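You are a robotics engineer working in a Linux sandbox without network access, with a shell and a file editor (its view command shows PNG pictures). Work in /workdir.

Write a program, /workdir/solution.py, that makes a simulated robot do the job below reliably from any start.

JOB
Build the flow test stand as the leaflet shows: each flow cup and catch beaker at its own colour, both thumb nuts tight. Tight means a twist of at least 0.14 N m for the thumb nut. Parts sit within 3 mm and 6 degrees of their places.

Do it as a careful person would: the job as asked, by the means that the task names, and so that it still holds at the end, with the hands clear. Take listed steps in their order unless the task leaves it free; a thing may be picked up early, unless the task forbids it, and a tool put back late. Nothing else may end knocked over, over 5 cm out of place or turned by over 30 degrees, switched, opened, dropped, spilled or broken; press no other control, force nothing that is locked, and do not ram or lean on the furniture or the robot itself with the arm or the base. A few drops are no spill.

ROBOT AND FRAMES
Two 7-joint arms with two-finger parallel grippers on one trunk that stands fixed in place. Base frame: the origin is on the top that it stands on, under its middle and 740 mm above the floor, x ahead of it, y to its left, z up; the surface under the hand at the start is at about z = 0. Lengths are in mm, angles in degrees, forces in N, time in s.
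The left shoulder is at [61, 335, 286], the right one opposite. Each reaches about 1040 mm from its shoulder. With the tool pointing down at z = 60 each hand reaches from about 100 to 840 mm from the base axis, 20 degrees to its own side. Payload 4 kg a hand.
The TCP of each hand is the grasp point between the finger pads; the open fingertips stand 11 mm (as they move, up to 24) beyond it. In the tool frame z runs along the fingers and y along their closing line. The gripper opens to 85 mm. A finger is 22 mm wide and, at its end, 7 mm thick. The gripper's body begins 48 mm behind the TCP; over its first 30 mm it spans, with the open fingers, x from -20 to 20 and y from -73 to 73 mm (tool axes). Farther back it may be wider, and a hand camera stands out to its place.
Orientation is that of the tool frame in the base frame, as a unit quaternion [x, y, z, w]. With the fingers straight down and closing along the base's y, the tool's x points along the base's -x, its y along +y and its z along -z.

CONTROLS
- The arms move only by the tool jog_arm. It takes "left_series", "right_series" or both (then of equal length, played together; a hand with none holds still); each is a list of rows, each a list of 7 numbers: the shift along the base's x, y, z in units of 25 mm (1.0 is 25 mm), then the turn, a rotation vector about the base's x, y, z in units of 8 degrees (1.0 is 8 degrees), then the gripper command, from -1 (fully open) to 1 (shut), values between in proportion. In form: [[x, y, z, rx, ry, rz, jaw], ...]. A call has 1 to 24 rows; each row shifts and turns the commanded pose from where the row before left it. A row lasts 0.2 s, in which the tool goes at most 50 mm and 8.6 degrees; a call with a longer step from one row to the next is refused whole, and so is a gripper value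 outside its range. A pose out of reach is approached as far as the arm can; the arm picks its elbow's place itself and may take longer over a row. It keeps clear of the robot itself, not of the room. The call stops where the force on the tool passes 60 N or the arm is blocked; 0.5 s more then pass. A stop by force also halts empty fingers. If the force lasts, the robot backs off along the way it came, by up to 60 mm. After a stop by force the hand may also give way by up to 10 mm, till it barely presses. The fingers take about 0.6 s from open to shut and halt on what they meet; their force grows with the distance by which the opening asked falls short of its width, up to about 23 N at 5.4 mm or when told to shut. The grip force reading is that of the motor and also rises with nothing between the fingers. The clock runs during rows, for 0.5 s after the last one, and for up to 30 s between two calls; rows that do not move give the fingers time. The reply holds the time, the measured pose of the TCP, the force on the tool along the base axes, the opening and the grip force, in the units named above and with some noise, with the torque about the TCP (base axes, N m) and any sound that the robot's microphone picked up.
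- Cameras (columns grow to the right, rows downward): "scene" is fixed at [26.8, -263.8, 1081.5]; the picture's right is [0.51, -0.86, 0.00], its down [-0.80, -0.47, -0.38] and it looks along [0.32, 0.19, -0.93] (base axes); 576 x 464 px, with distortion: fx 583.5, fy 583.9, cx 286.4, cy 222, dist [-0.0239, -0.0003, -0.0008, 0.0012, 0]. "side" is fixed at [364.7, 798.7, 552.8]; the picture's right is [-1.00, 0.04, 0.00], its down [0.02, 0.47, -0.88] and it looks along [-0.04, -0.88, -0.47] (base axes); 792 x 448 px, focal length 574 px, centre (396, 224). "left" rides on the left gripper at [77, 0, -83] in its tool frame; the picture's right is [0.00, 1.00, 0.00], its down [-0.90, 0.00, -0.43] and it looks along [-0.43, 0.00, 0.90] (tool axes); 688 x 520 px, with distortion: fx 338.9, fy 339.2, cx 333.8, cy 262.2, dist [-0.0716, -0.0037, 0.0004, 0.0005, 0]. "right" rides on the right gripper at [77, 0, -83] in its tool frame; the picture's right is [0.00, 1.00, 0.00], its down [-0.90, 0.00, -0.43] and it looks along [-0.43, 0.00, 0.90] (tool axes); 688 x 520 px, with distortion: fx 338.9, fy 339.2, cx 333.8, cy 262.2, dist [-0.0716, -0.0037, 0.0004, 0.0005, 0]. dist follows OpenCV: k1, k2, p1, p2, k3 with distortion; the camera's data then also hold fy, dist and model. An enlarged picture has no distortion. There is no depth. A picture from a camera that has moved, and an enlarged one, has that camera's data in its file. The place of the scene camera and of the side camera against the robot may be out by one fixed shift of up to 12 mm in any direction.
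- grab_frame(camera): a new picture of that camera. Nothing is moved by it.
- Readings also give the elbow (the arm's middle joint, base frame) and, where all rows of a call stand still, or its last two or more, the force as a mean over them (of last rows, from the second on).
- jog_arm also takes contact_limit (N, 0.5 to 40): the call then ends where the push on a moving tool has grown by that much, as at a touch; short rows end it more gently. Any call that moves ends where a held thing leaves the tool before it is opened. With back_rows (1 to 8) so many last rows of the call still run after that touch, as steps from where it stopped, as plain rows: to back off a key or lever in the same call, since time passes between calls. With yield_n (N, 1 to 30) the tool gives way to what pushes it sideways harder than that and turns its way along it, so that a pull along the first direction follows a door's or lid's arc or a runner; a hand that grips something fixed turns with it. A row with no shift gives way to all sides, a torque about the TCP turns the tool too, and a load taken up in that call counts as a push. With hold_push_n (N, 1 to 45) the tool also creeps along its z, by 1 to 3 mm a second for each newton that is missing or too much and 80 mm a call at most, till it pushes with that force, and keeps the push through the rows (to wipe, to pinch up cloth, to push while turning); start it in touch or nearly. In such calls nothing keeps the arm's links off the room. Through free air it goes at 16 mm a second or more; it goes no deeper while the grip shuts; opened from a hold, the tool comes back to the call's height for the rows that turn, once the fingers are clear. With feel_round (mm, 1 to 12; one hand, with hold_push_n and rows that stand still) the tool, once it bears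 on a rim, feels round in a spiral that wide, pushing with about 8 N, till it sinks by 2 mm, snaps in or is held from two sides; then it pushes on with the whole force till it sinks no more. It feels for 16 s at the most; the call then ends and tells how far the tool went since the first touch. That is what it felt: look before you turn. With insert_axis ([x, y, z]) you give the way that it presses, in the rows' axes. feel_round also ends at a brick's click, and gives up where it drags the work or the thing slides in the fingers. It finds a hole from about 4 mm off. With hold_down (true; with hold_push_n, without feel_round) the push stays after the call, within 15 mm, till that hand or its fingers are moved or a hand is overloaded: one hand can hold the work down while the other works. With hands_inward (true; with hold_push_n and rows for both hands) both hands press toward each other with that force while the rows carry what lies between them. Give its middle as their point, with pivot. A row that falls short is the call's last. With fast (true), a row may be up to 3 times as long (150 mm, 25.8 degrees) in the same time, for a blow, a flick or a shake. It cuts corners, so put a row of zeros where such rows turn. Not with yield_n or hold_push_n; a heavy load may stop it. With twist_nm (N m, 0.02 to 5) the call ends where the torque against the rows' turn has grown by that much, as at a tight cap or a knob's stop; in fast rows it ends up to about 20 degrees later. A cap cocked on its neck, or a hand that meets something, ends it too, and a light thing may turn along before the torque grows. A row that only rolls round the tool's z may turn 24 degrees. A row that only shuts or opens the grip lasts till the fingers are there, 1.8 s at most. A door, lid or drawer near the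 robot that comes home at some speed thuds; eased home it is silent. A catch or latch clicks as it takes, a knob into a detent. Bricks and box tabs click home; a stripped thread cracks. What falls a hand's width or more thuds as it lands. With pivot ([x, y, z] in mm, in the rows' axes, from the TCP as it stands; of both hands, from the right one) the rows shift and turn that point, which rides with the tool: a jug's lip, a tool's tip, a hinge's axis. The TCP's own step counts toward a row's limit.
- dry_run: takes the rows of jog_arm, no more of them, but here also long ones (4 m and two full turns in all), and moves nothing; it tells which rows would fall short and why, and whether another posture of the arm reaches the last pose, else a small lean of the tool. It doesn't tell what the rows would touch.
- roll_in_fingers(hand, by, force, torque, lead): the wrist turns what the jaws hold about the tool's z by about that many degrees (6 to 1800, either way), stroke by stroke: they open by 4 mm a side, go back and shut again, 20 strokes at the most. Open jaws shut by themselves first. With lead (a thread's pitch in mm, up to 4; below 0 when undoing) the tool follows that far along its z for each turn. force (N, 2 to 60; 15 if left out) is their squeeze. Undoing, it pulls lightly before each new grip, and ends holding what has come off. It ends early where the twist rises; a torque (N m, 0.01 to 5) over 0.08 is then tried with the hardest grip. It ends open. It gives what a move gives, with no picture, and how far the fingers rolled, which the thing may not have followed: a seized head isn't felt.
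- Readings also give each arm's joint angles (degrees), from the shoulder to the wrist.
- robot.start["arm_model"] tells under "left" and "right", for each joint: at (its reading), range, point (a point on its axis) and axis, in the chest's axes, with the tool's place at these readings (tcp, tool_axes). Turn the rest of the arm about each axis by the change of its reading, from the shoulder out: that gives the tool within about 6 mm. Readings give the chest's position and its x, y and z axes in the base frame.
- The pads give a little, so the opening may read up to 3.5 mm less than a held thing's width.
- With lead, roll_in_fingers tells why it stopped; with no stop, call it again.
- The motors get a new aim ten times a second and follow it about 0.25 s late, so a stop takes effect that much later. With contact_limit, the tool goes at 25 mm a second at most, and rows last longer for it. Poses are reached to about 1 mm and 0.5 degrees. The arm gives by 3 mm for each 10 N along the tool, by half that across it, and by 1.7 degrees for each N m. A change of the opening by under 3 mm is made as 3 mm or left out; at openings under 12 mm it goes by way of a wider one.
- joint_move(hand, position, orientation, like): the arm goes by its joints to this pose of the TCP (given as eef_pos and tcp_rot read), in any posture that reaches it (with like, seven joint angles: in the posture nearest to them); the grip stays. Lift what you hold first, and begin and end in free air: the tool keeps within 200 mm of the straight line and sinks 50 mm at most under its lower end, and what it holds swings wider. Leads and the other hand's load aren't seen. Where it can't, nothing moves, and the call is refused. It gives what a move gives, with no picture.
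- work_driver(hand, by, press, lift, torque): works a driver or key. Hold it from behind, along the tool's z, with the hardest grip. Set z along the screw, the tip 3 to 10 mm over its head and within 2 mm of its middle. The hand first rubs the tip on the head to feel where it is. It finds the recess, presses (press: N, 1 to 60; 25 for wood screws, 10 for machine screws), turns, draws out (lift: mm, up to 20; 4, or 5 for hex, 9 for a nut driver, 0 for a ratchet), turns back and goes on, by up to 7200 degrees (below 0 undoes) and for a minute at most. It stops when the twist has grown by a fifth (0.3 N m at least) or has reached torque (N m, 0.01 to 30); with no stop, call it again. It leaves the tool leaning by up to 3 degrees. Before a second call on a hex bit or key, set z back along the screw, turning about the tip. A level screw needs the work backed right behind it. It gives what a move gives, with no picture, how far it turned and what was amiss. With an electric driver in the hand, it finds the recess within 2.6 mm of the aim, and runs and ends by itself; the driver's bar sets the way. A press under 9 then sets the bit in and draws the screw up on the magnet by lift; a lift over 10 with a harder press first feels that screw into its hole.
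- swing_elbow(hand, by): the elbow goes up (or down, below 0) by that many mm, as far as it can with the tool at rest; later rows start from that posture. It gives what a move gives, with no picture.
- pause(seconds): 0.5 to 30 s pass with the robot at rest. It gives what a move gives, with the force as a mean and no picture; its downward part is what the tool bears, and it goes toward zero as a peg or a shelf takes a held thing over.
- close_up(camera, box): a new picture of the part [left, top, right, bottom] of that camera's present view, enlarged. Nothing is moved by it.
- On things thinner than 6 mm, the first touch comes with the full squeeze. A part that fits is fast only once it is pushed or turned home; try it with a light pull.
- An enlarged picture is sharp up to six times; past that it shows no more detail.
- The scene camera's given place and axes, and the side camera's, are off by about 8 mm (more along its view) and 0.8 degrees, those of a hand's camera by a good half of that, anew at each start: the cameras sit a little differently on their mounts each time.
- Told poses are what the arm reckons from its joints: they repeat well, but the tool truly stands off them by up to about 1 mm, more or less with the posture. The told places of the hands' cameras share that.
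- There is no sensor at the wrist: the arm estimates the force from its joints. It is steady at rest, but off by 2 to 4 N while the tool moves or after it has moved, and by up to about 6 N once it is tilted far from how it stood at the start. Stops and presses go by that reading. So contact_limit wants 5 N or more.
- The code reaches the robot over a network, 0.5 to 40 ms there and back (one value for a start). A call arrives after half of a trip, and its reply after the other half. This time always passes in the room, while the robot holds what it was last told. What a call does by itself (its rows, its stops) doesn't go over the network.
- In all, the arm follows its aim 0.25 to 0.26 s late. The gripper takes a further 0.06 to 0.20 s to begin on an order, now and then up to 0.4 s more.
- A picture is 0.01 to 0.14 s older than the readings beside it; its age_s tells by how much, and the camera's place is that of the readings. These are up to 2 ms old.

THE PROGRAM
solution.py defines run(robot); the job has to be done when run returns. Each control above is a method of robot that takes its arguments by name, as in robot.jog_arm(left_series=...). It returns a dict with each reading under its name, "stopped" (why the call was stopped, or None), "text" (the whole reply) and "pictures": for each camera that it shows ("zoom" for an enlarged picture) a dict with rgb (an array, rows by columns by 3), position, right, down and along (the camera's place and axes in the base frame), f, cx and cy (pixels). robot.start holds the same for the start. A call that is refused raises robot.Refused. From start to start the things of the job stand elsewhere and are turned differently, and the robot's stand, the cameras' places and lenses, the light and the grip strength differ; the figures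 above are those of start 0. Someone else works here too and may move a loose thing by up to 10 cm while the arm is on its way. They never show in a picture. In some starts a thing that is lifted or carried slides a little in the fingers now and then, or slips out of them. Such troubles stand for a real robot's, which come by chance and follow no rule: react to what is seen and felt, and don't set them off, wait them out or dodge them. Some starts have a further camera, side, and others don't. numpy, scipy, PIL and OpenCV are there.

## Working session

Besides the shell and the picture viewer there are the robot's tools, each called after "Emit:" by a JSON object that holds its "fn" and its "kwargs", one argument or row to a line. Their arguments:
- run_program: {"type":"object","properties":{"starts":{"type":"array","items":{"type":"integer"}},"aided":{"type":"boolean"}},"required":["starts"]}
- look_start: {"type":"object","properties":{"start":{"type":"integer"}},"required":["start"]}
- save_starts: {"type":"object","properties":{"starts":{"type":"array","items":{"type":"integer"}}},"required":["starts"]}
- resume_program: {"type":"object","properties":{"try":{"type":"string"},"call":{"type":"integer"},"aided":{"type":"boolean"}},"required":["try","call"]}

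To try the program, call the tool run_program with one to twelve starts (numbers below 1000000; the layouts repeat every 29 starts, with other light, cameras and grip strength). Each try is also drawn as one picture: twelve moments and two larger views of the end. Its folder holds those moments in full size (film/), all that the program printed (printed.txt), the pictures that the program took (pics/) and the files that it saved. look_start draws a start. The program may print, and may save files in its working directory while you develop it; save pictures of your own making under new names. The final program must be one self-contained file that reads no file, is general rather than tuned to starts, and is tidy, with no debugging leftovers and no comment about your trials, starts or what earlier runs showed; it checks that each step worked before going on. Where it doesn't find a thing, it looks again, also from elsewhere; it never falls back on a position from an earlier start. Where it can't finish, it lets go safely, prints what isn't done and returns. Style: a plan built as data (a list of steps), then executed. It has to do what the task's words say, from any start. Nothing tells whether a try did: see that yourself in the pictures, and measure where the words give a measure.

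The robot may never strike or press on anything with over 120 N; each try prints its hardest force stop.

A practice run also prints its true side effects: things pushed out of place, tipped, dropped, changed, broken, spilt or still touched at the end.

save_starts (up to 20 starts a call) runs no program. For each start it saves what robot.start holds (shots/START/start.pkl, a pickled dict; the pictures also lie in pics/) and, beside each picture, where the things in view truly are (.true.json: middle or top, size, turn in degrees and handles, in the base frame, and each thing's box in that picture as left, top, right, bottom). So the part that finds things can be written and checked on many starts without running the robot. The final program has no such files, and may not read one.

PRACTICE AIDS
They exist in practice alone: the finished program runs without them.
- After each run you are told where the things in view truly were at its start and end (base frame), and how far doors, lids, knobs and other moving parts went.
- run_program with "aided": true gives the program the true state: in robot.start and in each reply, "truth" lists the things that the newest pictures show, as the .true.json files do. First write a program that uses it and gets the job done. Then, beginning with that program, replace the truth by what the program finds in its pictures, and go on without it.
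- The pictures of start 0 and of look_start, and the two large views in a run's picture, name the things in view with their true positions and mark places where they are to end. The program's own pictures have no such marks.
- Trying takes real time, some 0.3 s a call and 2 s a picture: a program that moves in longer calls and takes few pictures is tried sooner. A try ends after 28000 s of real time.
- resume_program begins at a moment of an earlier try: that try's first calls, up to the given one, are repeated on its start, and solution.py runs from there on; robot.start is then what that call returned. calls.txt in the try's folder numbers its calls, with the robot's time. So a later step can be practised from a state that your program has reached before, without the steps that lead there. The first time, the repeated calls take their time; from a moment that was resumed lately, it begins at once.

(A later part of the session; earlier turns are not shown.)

Emit:
{"fn": "run_program", "kwargs": {
  "starts": [118,124,126,128,130,131,133,138]
}}

```text
start 118: the program crashed; ended at 1317 s after 589 calls; force stops 0; side effects: none; picture: runs/023_start118/film.png
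truly, at the start (base frame, mm): stand leg middle [358.0, -387.0, 66.0], turned -96.0 degrees; stand leg middle [474.0, -409.0, 66.0], turned 80.0 degrees; cup bridge middle [443.0, -40.0, 23.0], turned -90.0 degrees; catch beaker middle [376.0, -294.0, 30.0], turned 88.0 degrees; flow cup middle [247.0, 228.0, 37.0], turned 102.0 degrees; cup plunger middle [131.0, 164.0, 37.0], turned -65.0 degrees; catch beaker middle [175.0, -291.0, 30.0], turned -47.0 degrees; flow cup middle [408.0, 240.0, 31.0], turned -180.0 degrees; cup plunger middle [225.0, 289.0, 47.0], turned -98.0 degrees; catch beaker middle [437.0, -275.0, 30.0], turned -90.0 degrees; flow cup middle [139.0, 264.0, 28.0], turned 65.0 degrees; cup plunger middle [455.0, 311.0, 24.0], turned -105.0 degrees; catch beaker middle [248.0, -277.0, 30.0], turned 162.0 degrees; flow cup middle [361.0, 195.0, 39.0], turned -90.0 degrees; cup plunger middle [312.0, 374.0, 24.0], turned -64.0 degrees; ruled plate middle [323.0, -430.0, 44.0], turned 0.0 degrees
truly, at the end (base frame, mm): stand leg middle [132.0, -36.0, 29.0], turned 104.0 degrees; stand leg middle [208.0, -318.0, 34.0], turned 97.0 degrees; cup bridge middle [129.0, -183.0, 33.0], turned -76.0 degrees; catch beaker middle [319.0, -62.0, 44.0], turned 18.0 degrees; flow cup middle [247.0, 227.0, 37.0], turned 102.0 degrees; cup plunger middle [131.0, 164.0, 37.0], turned -65.0 degrees; catch beaker middle [309.0, -119.0, 44.0], turned -176.0 degrees; flow cup middle [408.0, 239.0, 31.0], turned -179.0 degrees; cup plunger middle [286.0, 309.0, 24.0], turned -37.0 degrees; catch beaker middle [298.0, -176.0, 44.0], turned -69.0 degrees; flow cup middle [139.0, 264.0, 28.0], turned 65.0 degrees; cup plunger middle [455.0, 310.0, 24.0], turned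 -105.0 degrees; catch beaker middle [287.0, -233.0, 44.0], turned -57.0 degrees; flow cup middle [361.0, 194.0, 39.0], turned -90.0 degrees; cup plunger middle [312.0, 373.0, 24.0], turned -64.0 degrees; ruled plate middle [347.0, -155.0, 58.0], turned 79.0 degrees
blue beaker into its ring: the catch beaker slipped out of the fingers
left leg into its socket: the leg slipped out of the fingers
right thumb nut onto its stud: the thumb nut slipped out of the fingers
right thumb nut onto its stud: the part does not go in
Traceback (most recent call last):
  File "solution.py", line 2363, in run
    try: _run(robot)
         ~~~~^^^^^^^
  File "solution.py", line 2264, in run
    builder.work()
    ~~~~~~~~~~~~^^
  File "solution.py", line 1897, in work
    setbacks[step] += not self.perform(step)
                          ~~~~~~~~~~~~^^^^^^
  File "solution.py", line 2326, in f
    r=g(self,*a,**k)
  File "solution.py", line 1918, in perform
    step.action(self, step)
    ~~~~~~~~~~~^^^^^^^^^^^^
  File "solution.py", line 1937, in put
    if self.reach_for(part, carry):
       ~~~~~~~~~~~~~~^^^^^^^^^^^^^
  File "solution.py", line 2326, in f
    r=g(self,*a,**k)
  File "solution.py", line 1998, in reach_for
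    self.confirm(part, view)
    ~~~~~~~~~~~~^^^^^^^^^^^^
  File "solution.py", line 1781, in confirm
    alone = max((fitted(pose, [view]) for pose in [part.pose, *islice(others, 3)]), key=merit)
  File "solution.py", line 1781, in <genexpr>
    alone = max((fitted(pose, [view]) for pose in [part.pose, *islice(others, 3)]), key=merit)
                 ~~~~~~^^^^^^^^^^^^^^
  File "solution.py", line 1771, in fitted
    return fit(Thing(kind.shape, settled(kind, pose, things)), [view], things, (3, 3, 0.1, 0.2, 0.2, 0.5), (2, 1.3, 0.8))
  File "solution.py", line 2311, in fit
    if who=='fitted' and sys._getframe(2).f_code.co_name!='measure_hold' and (sys._getframe(2).f_code.co_name!='<genexpr>' or len(sys._getframe(3).f_locals.get('starts',()))>3 or sys._getframe(2).f_locals['start'] is not sys._getframe(3).f_locals['starts'][0]): return r
                                                                                                                                                                                   ~~~~~~~~~~~~~~~~~~~~~~~~~^^^^^^^^^
KeyError: "local variable ''start'' is not defined"

start 124: the program crashed; ended at 241 s after 110 calls; force stops 0; side effects: none; picture: runs/023_start124/film.png
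truly, at the start (base frame, mm): stand leg middle [409.0, -416.0, 66.0], turned 54.0 degrees; stand leg middle [515.0, -385.0, 66.0], turned -99.0 degrees; cup bridge middle [493.0, 10.0, 23.0], turned -90.0 degrees; catch beaker middle [433.0, -242.0, 30.0], turned 158.0 degrees; flow cup middle [290.0, 304.0, 37.0], turned 99.0 degrees; cup plunger middle [206.0, 154.0, 22.0], turned -123.0 degrees; catch beaker middle [130.0, -86.0, 21.0], turned -37.0 degrees; flow cup middle [487.0, 245.0, 39.0], turned -90.0 degrees; cup plunger middle [162.0, 163.0, 37.0], turned 96.0 degrees; catch beaker middle [509.0, -244.0, 30.0], turned 10.0 degrees; flow cup middle [178.0, 243.0, 28.0], turned -147.0 degrees; cup plunger middle [349.0, 504.0, 15.0], turned 100.0 degrees; catch beaker middle [335.0, -225.0, 30.0], turned -90.0 degrees; flow cup middle [411.0, 245.0, 39.0], turned -90.0 degrees; cup plunger middle [513.0, 375.0, 24.0], turned 39.0 degrees; ruled plate middle [373.0, -380.0, 44.0], turned 0.0 degrees
truly, at the end (base frame, mm): stand leg middle [409.0, -416.0, 66.0], turned 54.0 degrees; stand leg middle [515.0, -385.0, 66.0], turned -99.0 degrees; cup bridge middle [493.0, 10.0, 23.0], turned -90.0 degrees; catch beaker middle [465.0, -194.0, 30.0], turned 157.0 degrees; flow cup middle [290.0, 304.0, 37.0], turned 99.0 degrees; cup plunger middle [206.0, 154.0, 22.0], turned -123.0 degrees; catch beaker middle [130.0, -86.0, 21.0], turned -37.0 degrees; flow cup middle [487.0, 245.0, 39.0], turned -90.0 degrees; cup plunger middle [162.0, 163.0, 37.0], turned 96.0 degrees; catch beaker middle [509.0, -244.0, 30.0], turned 10.0 degrees; flow cup middle [178.0, 243.0, 28.0], turned -147.0 degrees; cup plunger middle [349.0, 504.0, 15.0], turned 100.0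 degrees; catch beaker middle [335.0, -225.0, 30.0], turned -90.0 degrees; flow cup middle [411.0, 245.0, 39.0], turned -90.0 degrees; cup plunger middle [513.0, 375.0, 24.0], turned 39.0 degrees; ruled plate middle [392.0, 11.0, 58.0], turned 90.0 degrees
Traceback (most recent call last):
  File "solution.py", line 2363, in run
    try: _run(robot)
         ~~~~^^^^^^^
  File "solution.py", line 2264, in run
    builder.work()
    ~~~~~~~~~~~~^^
  File "solution.py", line 1897, in work
    setbacks[step] += not self.perform(step)
                          ~~~~~~~~~~~~^^^^^^
  File "solution.py", line 2326, in f
    r=g(self,*a,**k)
  File "solution.py", line 1918, in perform
    step.action(self, step)
    ~~~~~~~~~~~^^^^^^^^^^^^
  File "solution.py", line 1937, in put
    if self.reach_for(part, carry):
       ~~~~~~~~~~~~~~^^^^^^^^^^^^^
  File "solution.py", line 2326, in f
    r=g(self,*a,**k)
  File "solution.py", line 1998, in reach_for
    self.confirm(part, view)
    ~~~~~~~~~~~~^^^^^^^^^^^^
  File "solution.py", line 1781, in confirm
    alone = max((fitted(pose, [view]) for pose in [part.pose, *islice(others, 3)]), key=merit)
  File "solution.py", line 1781, in <genexpr>
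    alone = max((fitted(pose, [view]) for pose in [part.pose, *islice(others, 3)]), key=merit)
                 ~~~~~~^^^^^^^^^^^^^^
  File "solution.py", line 1771, in fitted
    return fit(Thing(kind.shape, settled(kind, pose, things)), [view], things, (3, 3, 0.1, 0.2, 0.2, 0.5), (2, 1.3, 0.8))
  File "solution.py", line 2311, in fit
    if who=='fitted' and sys._getframe(2).f_code.co_name!='measure_hold' and (sys._getframe(2).f_code.co_name!='<genexpr>' or len(sys._getframe(3).f_locals.get('starts',()))>3 or sys._getframe(2).f_locals['start'] is not sys._getframe(3).f_locals['starts'][0]): return r
                                                                                                                                                                                   ~~~~~~~~~~~~~~~~~~~~~~~~~^^^^^^^^^
KeyError: "local variable ''start'' is not defined"

start 126: the program crashed; ended at 286 s after 137 calls; force stops 0; side effects: none; picture: runs/023_start126/film.png
truly, at the start (base frame, mm): stand leg middle [368.0, -409.0, 66.0], turned -97.0 degrees; stand leg middle [429.0, -343.0, 66.0], turned -68.0 degrees; cup bridge middle [493.0, 10.0, 23.0], turned -90.0 degrees; catch beaker middle [411.0, -233.0, 30.0], turned -33.0 degrees; flow cup middle [335.0, 245.0, 39.0], turned -90.0 degrees; cup plunger middle [190.0, 306.0, 37.0], turned 93.0 degrees; catch beaker middle [219.0, -224.0, 30.0], turned -165.0 degrees; flow cup middle [487.0, 245.0, 39.0], turned -90.0 degrees; cup plunger middle [190.0, 190.0, 37.0], turned -38.0 degrees; catch beaker middle [479.0, -273.0, 30.0], turned -107.0 degrees; flow cup middle [259.0, 245.0, 39.0], turned -90.0 degrees; cup plunger middle [395.0, 296.0, 24.0], turned 90.0 degrees; catch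 beaker middle [316.0, -241.0, 30.0], turned -54.0 degrees; flow cup middle [411.0, 245.0, 39.0], turned -90.0 degrees; cup plunger middle [508.0, 340.0, 24.0], turned 18.0 degrees; ruled plate middle [373.0, -380.0, 44.0], turned 0.0 degrees
truly, at the end (base frame, mm): stand leg middle [368.0, -409.0, 66.0], turned -97.0 degrees; stand leg middle [429.0, -343.0, 66.0], turned -68.0 degrees; cup bridge middle [493.0, 10.0, 23.0], turned -90.0 degrees; catch beaker middle [348.0, 97.0, 44.0], turned 6.0 degrees; flow cup middle [335.0, 245.0, 39.0], turned -90.0 degrees; cup plunger middle [190.0, 306.0, 37.0], turned 93.0 degrees; catch beaker middle [219.0, -224.0, 30.0], turned -165.0 degrees; flow cup middle [487.0, 245.0, 39.0], turned -90.0 degrees; cup plunger middle [190.0, 190.0, 37.0], turned -38.0 degrees; catch beaker middle [479.0, -273.0, 30.0], turned -107.0 degrees; flow cup middle [259.0, 245.0, 39.0], turned -90.0 degrees; cup plunger middle [395.0, 296.0, 24.0], turned 90.0 degrees; catch beaker middle [316.0, -241.0, 30.0], turned -54.0 degrees; flow cup middle [411.0, 245.0, 39.0], turned -90.0 degrees; cup plunger middle [508.0, 340.0, 24.0], turned 18.0 degrees; ruled plate middle [393.0, 10.0, 58.0], turned 90.0 degrees
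Traceback (most recent call last):
  File "solution.py", line 2363, in run
    try: _run(robot)
         ~~~~^^^^^^^
  File "solution.py", line 2264, in run
    builder.work()
    ~~~~~~~~~~~~^^
  File "solution.py", line 1897, in work
    setbacks[step] += not self.perform(step)
                          ~~~~~~~~~~~~^^^^^^
  File "solution.py", line 2326, in f
    r=g(self,*a,**k)
  File "solution.py", line 1918, in perform
    step.action(self, step)
    ~~~~~~~~~~~^^^^^^^^^^^^
  File "solution.py", line 1937, in put
    if self.reach_for(part, carry):
       ~~~~~~~~~~~~~~^^^^^^^^^^^^^
  File "solution.py", line 2326, in f
    r=g(self,*a,**k)
  File "solution.py", line 1998, in reach_for
    self.confirm(part, view)
    ~~~~~~~~~~~~^^^^^^^^^^^^
  File "solution.py", line 1781, in confirm
    alone = max((fitted(pose, [view]) for pose in [part.pose, *islice(others, 3)]), key=merit)
  File "solution.py", line 1781, in <genexpr>
    alone = max((fitted(pose, [view]) for pose in [part.pose, *islice(others, 3)]), key=merit)
                 ~~~~~~^^^^^^^^^^^^^^
  File "solution.py", line 1771, in fitted
    return fit(Thing(kind.shape, settled(kind, pose, things)), [view], things, (3, 3, 0.1, 0.2, 0.2, 0.5), (2, 1.3, 0.8))
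  File "solution.py", line 2311, in fit
    if who=='fitted' and sys._getframe(2).f_code.co_name!='measure_hold' and (sys._getframe(2).f_code.co_name!='<genexpr>' or len(sys._getframe(3).f_locals.get('starts',()))>3 or sys._getframe(2).f_locals['start'] is not sys._getframe(3).f_locals['starts'][0]): return r
                                                                                                                                                                                   ~~~~~~~~~~~~~~~~~~~~~~~~~^^^^^^^^^
KeyError: "local variable ''start'' is not defined"

start 128: the program crashed; ended at 380 s after 194 calls; force stops 0; side effects: none; picture: runs/023_start128/film.png
truly, at the start (base frame, mm): stand leg middle [339.0, -401.0, 66.0], turned 79.0 degrees; stand leg middle [483.0, -318.0, 66.0], turned 20.0 degrees; cup bridge middle [443.0, -40.0, 23.0], turned -90.0 degrees; catch beaker middle [347.0, -290.0, 30.0], turned 135.0 degrees; flow cup middle [285.0, 195.0, 39.0], turned -90.0 degrees; cup plunger middle [158.0, 71.0, 22.0], turned -113.0 degrees; catch beaker middle [163.0, -259.0, 30.0], turned 86.0 degrees; flow cup middle [437.0, 240.0, 39.0], turned 6.0 degrees; cup plunger middle [280.0, 313.0, 24.0], turned -113.0 degrees; catch beaker middle [423.0, -287.0, 30.0], turned -101.0 degrees; flow cup middle [130.0, 232.0, 22.0], turned 10.0 degrees; cup plunger middle [414.0, 407.0, 37.0], turned 88.0 degrees; catch beaker middle [270.0, -292.0, 30.0], turned 57.0 degrees; flow cup middle [354.0, 240.0, 37.0], turned -167.0 degrees; cup plunger middle [409.0, 304.0, 24.0], turned 100.0 degrees; ruled plate middle [323.0, -430.0, 44.0], turned 0.0 degrees
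truly, at the end (base frame, mm): stand leg middle [339.0, -541.0, 57.0], turned 45.0 degrees; stand leg middle [483.0, -318.0, 66.0], turned 20.0 degrees; cup bridge middle [443.0, -40.0, 23.0], turned -90.0 degrees; catch beaker middle [298.0, 47.0, 44.0], turned 169.0 degrees; flow cup middle [285.0, 195.0, 39.0], turned -90.0 degrees; cup plunger middle [158.0, 71.0, 22.0], turned -113.0 degrees; catch beaker middle [298.0, -11.0, 44.0], turned 64.0 degrees; flow cup middle [437.0, 240.0, 39.0], turned 6.0 degrees; cup plunger middle [280.0, 313.0, 24.0], turned -113.0 degrees; catch beaker middle [298.0, -69.0, 44.0], turned -62.0 degrees; flow cup middle [130.0, 232.0, 22.0], turned 10.0 degrees; cup plunger middle [414.0, 407.0, 37.0], turned 88.0 degrees; catch beaker middle [359.0, -319.0, 30.0], turned 58.0 degrees; flow cup middle [354.0, 240.0, 37.0], turned -167.0 degrees; cup plunger middle [409.0, 304.0, 24.0], turned 100.0 degrees; ruled plate middle [343.0, -41.0, 58.0], turned 90.0 degrees
Traceback (most recent call last):
  File "solution.py", line 2363, in run
    try: _run(robot)
         ~~~~^^^^^^^
  File "solution.py", line 2264, in run
    builder.work()
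    ~~~~~~~~~~~~^^
  File "solution.py", line 1897, in work
    setbacks[step] += not self.perform(step)
                          ~~~~~~~~~~~~^^^^^^
  File "solution.py", line 2326, in f
    r=g(self,*a,**k)
  File "solution.py", line 1918, in perform
    step.action(self, step)
    ~~~~~~~~~~~^^^^^^^^^^^^
  File "solution.py", line 1937, in put
    if self.reach_for(part, carry):
       ~~~~~~~~~~~~~~^^^^^^^^^^^^^
  File "solution.py", line 2326, in f
    r=g(self,*a,**k)
  File "solution.py", line 1998, in reach_for
    self.confirm(part, view)
    ~~~~~~~~~~~~^^^^^^^^^^^^
  File "solution.py", line 1781, in confirm
    alone = max((fitted(pose, [view]) for pose in [part.pose, *islice(others, 3)]), key=merit)
  File "solution.py", line 1781, in <genexpr>
    alone = max((fitted(pose, [view]) for pose in [part.pose, *islice(others, 3)]), key=merit)
                 ~~~~~~^^^^^^^^^^^^^^
  File "solution.py", line 1771, in fitted
    return fit(Thing(kind.shape, settled(kind, pose, things)), [view], things, (3, 3, 0.1, 0.2, 0.2, 0.5), (2, 1.3, 0.8))
  File "solution.py", line 2311, in fit
    if who=='fitted' and sys._getframe(2).f_code.co_name!='measure_hold' and (sys._getframe(2).f_code.co_name!='<genexpr>' or len(sys._getframe(3).f_locals.get('starts',()))>3 or sys._getframe(2).f_locals['start'] is not sys._getframe(3).f_locals['starts'][0]): return r
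                                                                                                                                                                                   ~~~~~~~~~~~~~~~~~~~~~~~~~^^^^^^^^^
KeyError: "local variable ''start'' is not defined"

start 130: the program crashed; ended at 270 s after 131 calls; force stops 0; side effects: none; picture: runs/023_start130/film.png
truly, at the start (base frame, mm): stand leg middle [408.0, -508.0, 8.0], turned 157.0 degrees; stand leg middle [538.0, -275.0, 66.0], turned -94.0 degrees; cup bridge middle [493.0, 10.0, 23.0], turned -90.0 degrees; catch beaker middle [397.0, -254.0, 30.0], turned -106.0 degrees; flow cup middle [335.0, 245.0, 39.0], turned -90.0 degrees; cup plunger middle [167.0, 208.0, 37.0], turned -147.0 degrees; catch beaker middle [261.0, -277.0, 30.0], turned -72.0 degrees; flow cup middle [487.0, 245.0, 39.0], turned -90.0 degrees; cup plunger middle [176.0, 325.0, 37.0], turned -92.0 degrees; catch beaker middle [474.0, -263.0, 30.0], turned 152.0 degrees; flow cup middle [259.0, 245.0, 39.0], turned -90.0 degrees; cup plunger middle [376.0, 326.0, 24.0], turned 8.0 degrees; catch beaker middle [335.0, -225.0, 30.0], turned -90.0 degrees; flow cup middle [411.0, 245.0, 39.0], turned -90.0 degrees; cup plunger middle [436.0, 434.0, 24.0], turned 23.0 degrees; ruled plate middle [373.0, -380.0, 44.0], turned 0.0 degrees
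truly, at the end (base frame, mm): stand leg middle [408.0, -508.0, 8.0], turned 157.0 degrees; stand leg middle [538.0, -275.0, 66.0], turned -94.0 degrees; cup bridge middle [493.0, 10.0, 23.0], turned -90.0 degrees; catch beaker middle [349.0, 97.0, 44.0], turned -91.0 degrees; flow cup middle [335.0, 245.0, 39.0], turned -90.0 degrees; cup plunger middle [167.0, 208.0, 37.0], turned -147.0 degrees; catch beaker middle [261.0, -277.0, 30.0], turned -72.0 degrees; flow cup middle [487.0, 245.0, 39.0], turned -90.0 degrees; cup plunger middle [176.0, 325.0, 37.0], turned -92.0 degrees; catch beaker middle [474.0, -263.0, 30.0], turned 152.0 degrees; flow cup middle [259.0, 245.0, 39.0], turned -90.0 degrees; cup plunger middle [376.0, 326.0, 24.0], turned 8.0 degrees; catch beaker middle [335.0, -225.0, 30.0], turned -90.0 degrees; flow cup middle [411.0, 245.0, 39.0], turned -90.0 degrees; cup plunger middle [436.0, 434.0, 24.0], turned 22.0 degrees; ruled plate middle [393.0, 10.0, 58.0], turned 90.0 degrees
Traceback (most recent call last):
  File "solution.py", line 2363, in run
    try: _run(robot)
         ~~~~^^^^^^^
  File "solution.py", line 2264, in run
    builder.work()
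    ~~~~~~~~~~~~^^
  File "solution.py", line 1897, in work
    setbacks[step] += not self.perform(step)
                          ~~~~~~~~~~~~^^^^^^
  File "solution.py", line 2326, in f
    r=g(self,*a,**k)
  File "solution.py", line 1918, in perform
    step.action(self, step)
    ~~~~~~~~~~~^^^^^^^^^^^^
  File "solution.py", line 1937, in put
    if self.reach_for(part, carry):
       ~~~~~~~~~~~~~~^^^^^^^^^^^^^
  File "solution.py", line 2326, in f
    r=g(self,*a,**k)
  File "solution.py", line 1998, in reach_for
    self.confirm(part, view)
    ~~~~~~~~~~~~^^^^^^^^^^^^
  File "solution.py", line 1781, in confirm
    alone = max((fitted(pose, [view]) for pose in [part.pose, *islice(others, 3)]), key=merit)
  File "solution.py", line 1781, in <genexpr>
    alone = max((fitted(pose, [view]) for pose in [part.pose, *islice(others, 3)]), key=merit)
                 ~~~~~~^^^^^^^^^^^^^^
  File "solution.py", line 1771, in fitted
    return fit(Thing(kind.shape, settled(kind, pose, things)), [view], things, (3, 3, 0.1, 0.2, 0.2, 0.5), (2, 1.3, 0.8))
  File "solution.py", line 2311, in fit
    if who=='fitted' and sys._getframe(2).f_code.co_name!='measure_hold' and (sys._getframe(2).f_code.co_name!='<genexpr>' or len(sys._getframe(3).f_locals.get('starts',()))>3 or sys._getframe(2).f_locals['start'] is not sys._getframe(3).f_locals['starts'][0]): return r
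                                                                                                                                                                                   ~~~~~~~~~~~~~~~~~~~~~~~~~^^^^^^^^^
KeyError: "local variable ''start'' is not defined"

start 131: the program crashed; ended at 1275 s after 513 calls; force stops 0; side effects: none; picture: runs/023_start131/film.png
truly, at the start (base frame, mm): stand leg middle [393.0, -455.0, 66.0], turned -90.0 degrees; stand leg middle [508.0, -555.0, 66.0], turned -123.0 degrees; cup bridge middle [493.0, -140.0, 23.0], turned -90.0 degrees; catch beaker middle [411.0, -375.0, 30.0], turned -90.0 degrees; flow cup middle [335.0, 95.0, 39.0], turned -90.0 degrees; cup plunger middle [163.0, 128.0, 37.0], turned -34.0 degrees; catch beaker middle [147.0, -260.0, 21.0], turned 162.0 degrees; flow cup middle [487.0, 95.0, 39.0], turned -90.0 degrees; cup plunger middle [282.0, 231.0, 24.0], turned -97.0 degrees; catch beaker middle [490.0, -393.0, 30.0], turned 96.0 degrees; flow cup middle [259.0, 95.0, 39.0], turned -90.0 degrees; cup plunger middle [436.0, 266.0, 24.0], turned 129.0 degrees; catch beaker middle [335.0, -375.0, 30.0], turned -90.0 degrees; flow cup middle [449.0, 192.0, 37.0], turned -89.0 degrees; cup plunger middle [341.0, 295.0, 22.0], turned -179.0 degrees; ruled plate middle [373.0, -530.0, 44.0], turned 0.0 degrees
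truly, at the end (base frame, mm): stand leg middle [348.0, -282.0, 80.0], turned -91.0 degrees; stand leg middle [348.0, 2.0, 80.0], turned -90.0 degrees; cup bridge middle [349.0, -139.0, 119.0], turned -90.0 degrees; catch beaker middle [349.0, -53.0, 44.0], turned -36.0 degrees; flow cup middle [349.0, -51.0, 121.0], turned -106.0 degrees; cup plunger middle [105.0, 45.0, 15.0], turned -35.0 degrees; catch beaker middle [348.0, -110.0, 44.0], turned 21.0 degrees; flow cup middle [349.0, -110.0, 121.0], turned -78.0 degrees; cup plunger middle [282.0, 231.0, 24.0], turned -97.0 degrees; catch beaker middle [348.0, -169.0, 44.0], turned 140.0 degrees; flow cup middle [349.0, -168.0, 121.0], turned -97.0 degrees; cup plunger middle [436.0, 266.0, 24.0], turned 129.0 degrees; catch beaker middle [349.0, -227.0, 44.0], turned -4.0 degrees; flow cup middle [350.0, -227.0, 121.0], turned -134.0 degrees; cup plunger middle [341.0, 295.0, 23.0], turned -179.0 degrees; ruled plate middle [393.0, -140.0, 58.0], turned 90.0 degrees
plunger into the purple cup: the plunger slipped out of the fingers
Traceback (most recent call last):
  File "solution.py", line 2363, in run
    try: _run(robot)
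         ~~~~^^^^^^^
  File "solution.py", line 2264, in run
    builder.work()
    ~~~~~~~~~~~~^^
  File "solution.py", line 1897, in work
    setbacks[step] += not self.perform(step)
                          ~~~~~~~~~~~~^^^^^^
  File "solution.py", line 2326, in f
    r=g(self,*a,**k)
  File "solution.py", line 1918, in perform
    step.action(self, step)
    ~~~~~~~~~~~^^^^^^^^^^^^
  File "solution.py", line 1937, in put
    if self.reach_for(part, carry):
       ~~~~~~~~~~~~~~^^^^^^^^^^^^^
  File "solution.py", line 2326, in f
    r=g(self,*a,**k)
  File "solution.py", line 1998, in reach_for
    self.confirm(part, view)
    ~~~~~~~~~~~~^^^^^^^^^^^^
  File "solution.py", line 1781, in confirm
    alone = max((fitted(pose, [view]) for pose in [part.pose, *islice(others, 3)]), key=merit)
  File "solution.py", line 1781, in <genexpr>
    alone = max((fitted(pose, [view]) for pose in [part.pose, *islice(others, 3)]), key=merit)
                 ~~~~~~^^^^^^^^^^^^^^
  File "solution.py", line 1771, in fitted
    return fit(Thing(kind.shape, settled(kind, pose, things)), [view], things, (3, 3, 0.1, 0.2, 0.2, 0.5), (2, 1.3, 0.8))
  File "solution.py", line 2311, in fit
    if who=='fitted' and sys._getframe(2).f_code.co_name!='measure_hold' and (sys._getframe(2).f_code.co_name!='<genexpr>' or len(sys._getframe(3).f_locals.get('starts',()))>3 or sys._getframe(2).f_locals['start'] is not sys._getframe(3).f_locals['starts'][0]): return r
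                                                                                                                                                                                   ~~~~~~~~~~~~~~~~~~~~~~~~~^^^^^^^^^
KeyError: "local variable ''start'' is not defined"

start 133: the program crashed; ended at 1409 s after 557 calls; force stops 0; side effects: none; picture: runs/023_start133/film.png
truly, at the start (base frame, mm): stand leg middle [499.0, -354.0, 66.0], turned 81.0 degrees; stand leg middle [483.0, -305.0, 66.0], turned -90.0 degrees; cup bridge middle [493.0, 10.0, 23.0], turned -90.0 degrees; catch beaker middle [411.0, -225.0, 30.0], turned -90.0 degrees; flow cup middle [335.0, 245.0, 39.0], turned -90.0 degrees; cup plunger middle [173.0, 152.0, 37.0], turned -11.0 degrees; catch beaker middle [178.0, -180.0, 21.0], turned 139.0 degrees; flow cup middle [487.0, 245.0, 39.0], turned -90.0 degrees; cup plunger middle [191.0, 327.0, 37.0], turned -177.0 degrees; catch beaker middle [487.0, -225.0, 30.0], turned -90.0 degrees; flow cup middle [165.0, 247.0, 28.0], turned -18.0 degrees; cup plunger middle [519.0, 355.0, 24.0], turned 50.0 degrees; catch beaker middle [336.0, -248.0, 30.0], turned 15.0 degrees; flow cup middle [411.0, 245.0, 39.0], turned -90.0 degrees; cup plunger middle [493.0, 416.0, 24.0], turned 170.0 degrees; ruled plate middle [373.0, -380.0, 44.0], turned 0.0 degrees
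truly, at the end (base frame, mm): stand leg middle [348.0, -132.0, 80.0], turned 89.0 degrees; stand leg middle [348.0, 152.0, 80.0], turned -91.0 degrees; cup bridge middle [348.0, 10.0, 119.0], turned -90.0 degrees; catch beaker middle [349.0, 97.0, 44.0], turned -66.0 degrees; flow cup middle [349.0, 97.0, 121.0], turned -96.0 degrees; cup plunger middle [349.0, 97.0, 146.0], turned -32.0 degrees; catch beaker middle [349.0, 39.0, 44.0], turned -178.0 degrees; flow cup middle [347.0, 38.0, 121.0], turned -119.0 degrees; cup plunger middle [347.0, 38.0, 146.0], turned 154.0 degrees; catch beaker middle [349.0, -19.0, 44.0], turned -67.0 degrees; flow cup middle [348.0, -19.0, 121.0], turned -49.0 degrees; cup plunger middle [520.0, 355.0, 24.0], turned 51.0 degrees; catch beaker middle [348.0, -77.0, 44.0], turned -29.0 degrees; flow cup middle [347.0, -76.0, 121.0], turned -111.0 degrees; cup plunger middle [494.0, 416.0, 24.0], turned 170.0 degrees; ruled plate middle [393.0, 10.0, 58.0], turned 90.0 degrees
blue beaker into its ring: the fingers did not close on the catch beaker
Traceback (most recent call last):
  File "solution.py", line 2363, in run
    try: _run(robot)
         ~~~~^^^^^^^
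  File "solution.py", line 2264, in run
    builder.work()
    ~~~~~~~~~~~~^^
  File "solution.py", line 1897, in work
    setbacks[step] += not self.perform(step)
                          ~~~~~~~~~~~~^^^^^^
  File "solution.py", line 2326, in f
    r=g(self,*a,**k)
  File "solution.py", line 1918, in perform
    step.action(self, step)
    ~~~~~~~~~~~^^^^^^^^^^^^
  File "solution.py", line 1937, in put
    if self.reach_for(part, carry):
       ~~~~~~~~~~~~~~^^^^^^^^^^^^^
  File "solution.py", line 2326, in f
    r=g(self,*a,**k)
  File "solution.py", line 1998, in reach_for
    self.confirm(part, view)
    ~~~~~~~~~~~~^^^^^^^^^^^^
  File "solution.py", line 1781, in confirm
    alone = max((fitted(pose, [view]) for pose in [part.pose, *islice(others, 3)]), key=merit)
  File "solution.py", line 1781, in <genexpr>
    alone = max((fitted(pose, [view]) for pose in [part.pose, *islice(others, 3)]), key=merit)
                 ~~~~~~^^^^^^^^^^^^^^
  File "solution.py", line 1771, in fitted
    return fit(Thing(kind.shape, settled(kind, pose, things)), [view], things, (3, 3, 0.1, 0.2, 0.2, 0.5), (2, 1.3, 0.8))
  File "solution.py", line 2311, in fit
    if who=='fitted' and sys._getframe(2).f_code.co_name!='measure_hold' and (sys._getframe(2).f_code.co_name!='<genexpr>' or len(sys._getframe(3).f_locals.get('starts',()))>3 or sys._getframe(2).f_locals['start'] is not sys._getframe(3).f_locals['starts'][0]): return r
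                                                                                                                                                                                   ~~~~~~~~~~~~~~~~~~~~~~~~~^^^^^^^^^
KeyError: "local variable ''start'' is not defined"

start 138: the program crashed; ended at 935 s after 415 calls; force stops 0; side effects: none; picture: runs/023_start138/film.png
truly, at the start (base frame, mm): stand leg middle [393.0, -405.0, 66.0], turned -90.0 degrees; stand leg middle [507.0, -471.0, 66.0], turned -84.0 degrees; cup bridge middle [493.0, -90.0, 23.0], turned -90.0 degrees; catch beaker middle [411.0, -356.0, 30.0], turned -90.0 degrees; flow cup middle [335.0, 145.0, 39.0], turned -90.0 degrees; cup plunger middle [299.0, 331.0, 24.0], turned 100.0 degrees; catch beaker middle [256.0, -348.0, 30.0], turned -165.0 degrees; flow cup middle [487.0, 145.0, 39.0], turned -90.0 degrees; cup plunger middle [190.0, 253.0, 37.0], turned 26.0 degrees; catch beaker middle [487.0, -325.0, 30.0], turned -90.0 degrees; flow cup middle [182.0, 172.0, 22.0], turned 90.0 degrees; cup plunger middle [372.0, 227.0, 24.0], turned -163.0 degrees; catch beaker middle [323.0, -353.0, 30.0], turned -121.0 degrees; flow cup middle [411.0, 145.0, 39.0], turned -90.0 degrees; cup plunger middle [368.0, 280.0, 24.0], turned -109.0 degrees; ruled plate middle [373.0, -480.0, 44.0], turned 0.0 degrees
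truly, at the end (base frame, mm): stand leg middle [348.0, -232.0, 80.0], turned -90.0 degrees; stand leg middle [348.0, 52.0, 80.0], turned -91.0 degrees; cup bridge middle [349.0, -89.0, 119.0], turned -90.0 degrees; catch beaker middle [348.0, -3.0, 44.0], turned -31.0 degrees; flow cup middle [335.0, 145.0, 39.0], turned -90.0 degrees; cup plunger middle [299.0, 331.0, 24.0], turned 100.0 degrees; catch beaker middle [349.0, -61.0, 44.0], turned -129.0 degrees; flow cup middle [487.0, 145.0, 39.0], turned -90.0 degrees; cup plunger middle [190.0, 253.0, 37.0], turned 26.0 degrees; catch beaker middle [349.0, -119.0, 44.0], turned -57.0 degrees; flow cup middle [182.0, 172.0, 22.0], turned 90.0 degrees; cup plunger middle [372.0, 227.0, 24.0], turned -163.0 degrees; catch beaker middle [348.0, -177.0, 44.0], turned -6.0 degrees; flow cup middle [411.0, 145.0, 39.0], turned -90.0 degrees; cup plunger middle [368.0, 280.0, 24.0], turned -109.0 degrees; ruled plate middle [393.0, -89.0, 58.0], turned 90.0 degrees
right thumb nut onto its stud: the thumb nut slipped out of the fingers
Traceback (most recent call last):
  File "solution.py", line 2363, in run
    try: _run(robot)
         ~~~~^^^^^^^
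  File "solution.py", line 2264, in run
    builder.work()
    ~~~~~~~~~~~~^^
  File "solution.py", line 1897, in work
    setbacks[step] += not self.perform(step)
                          ~~~~~~~~~~~~^^^^^^
  File "solution.py", line 2326, in f
    r=g(self,*a,**k)
  File "solution.py", line 1918, in perform
    step.action(self, step)
    ~~~~~~~~~~~^^^^^^^^^^^^
  File "solution.py", line 1940, in put
    self.lay_down(carry.hand, carry.place)
    ~~~~~~~~~~~~~^^^^^^^^^^^^^^^^^^^^^^^^^
  File "solution.py", line 2055, in lay_down
    self.confirm(part, self.look(hand))
    ~~~~~~~~~~~~^^^^^^^^^^^^^^^^^^^^^^^
  File "solution.py", line 1781, in confirm
    alone = max((fitted(pose, [view]) for pose in [part.pose, *islice(others, 3)]), key=merit)
  File "solution.py", line 1781, in <genexpr>
    alone = max((fitted(pose, [view]) for pose in [part.pose, *islice(others, 3)]), key=merit)
                 ~~~~~~^^^^^^^^^^^^^^
  File "solution.py", line 1771, in fitted
    return fit(Thing(kind.shape, settled(kind, pose, things)), [view], things, (3, 3, 0.1, 0.2, 0.2, 0.5), (2, 1.3, 0.8))
  File "solution.py", line 2311, in fit
    if who=='fitted' and sys._getframe(2).f_code.co_name!='measure_hold' and (sys._getframe(2).f_code.co_name!='<genexpr>' or len(sys._getframe(3).f_locals.get('starts',()))>3 or sys._getframe(2).f_locals['start'] is not sys._getframe(3).f_locals['starts'][0]): return r
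                                                                                                                                                                                   ~~~~~~~~~~~~~~~~~~~~~~~~~^^^^^^^^^
KeyError: "local variable ''start'' is not defined"
```

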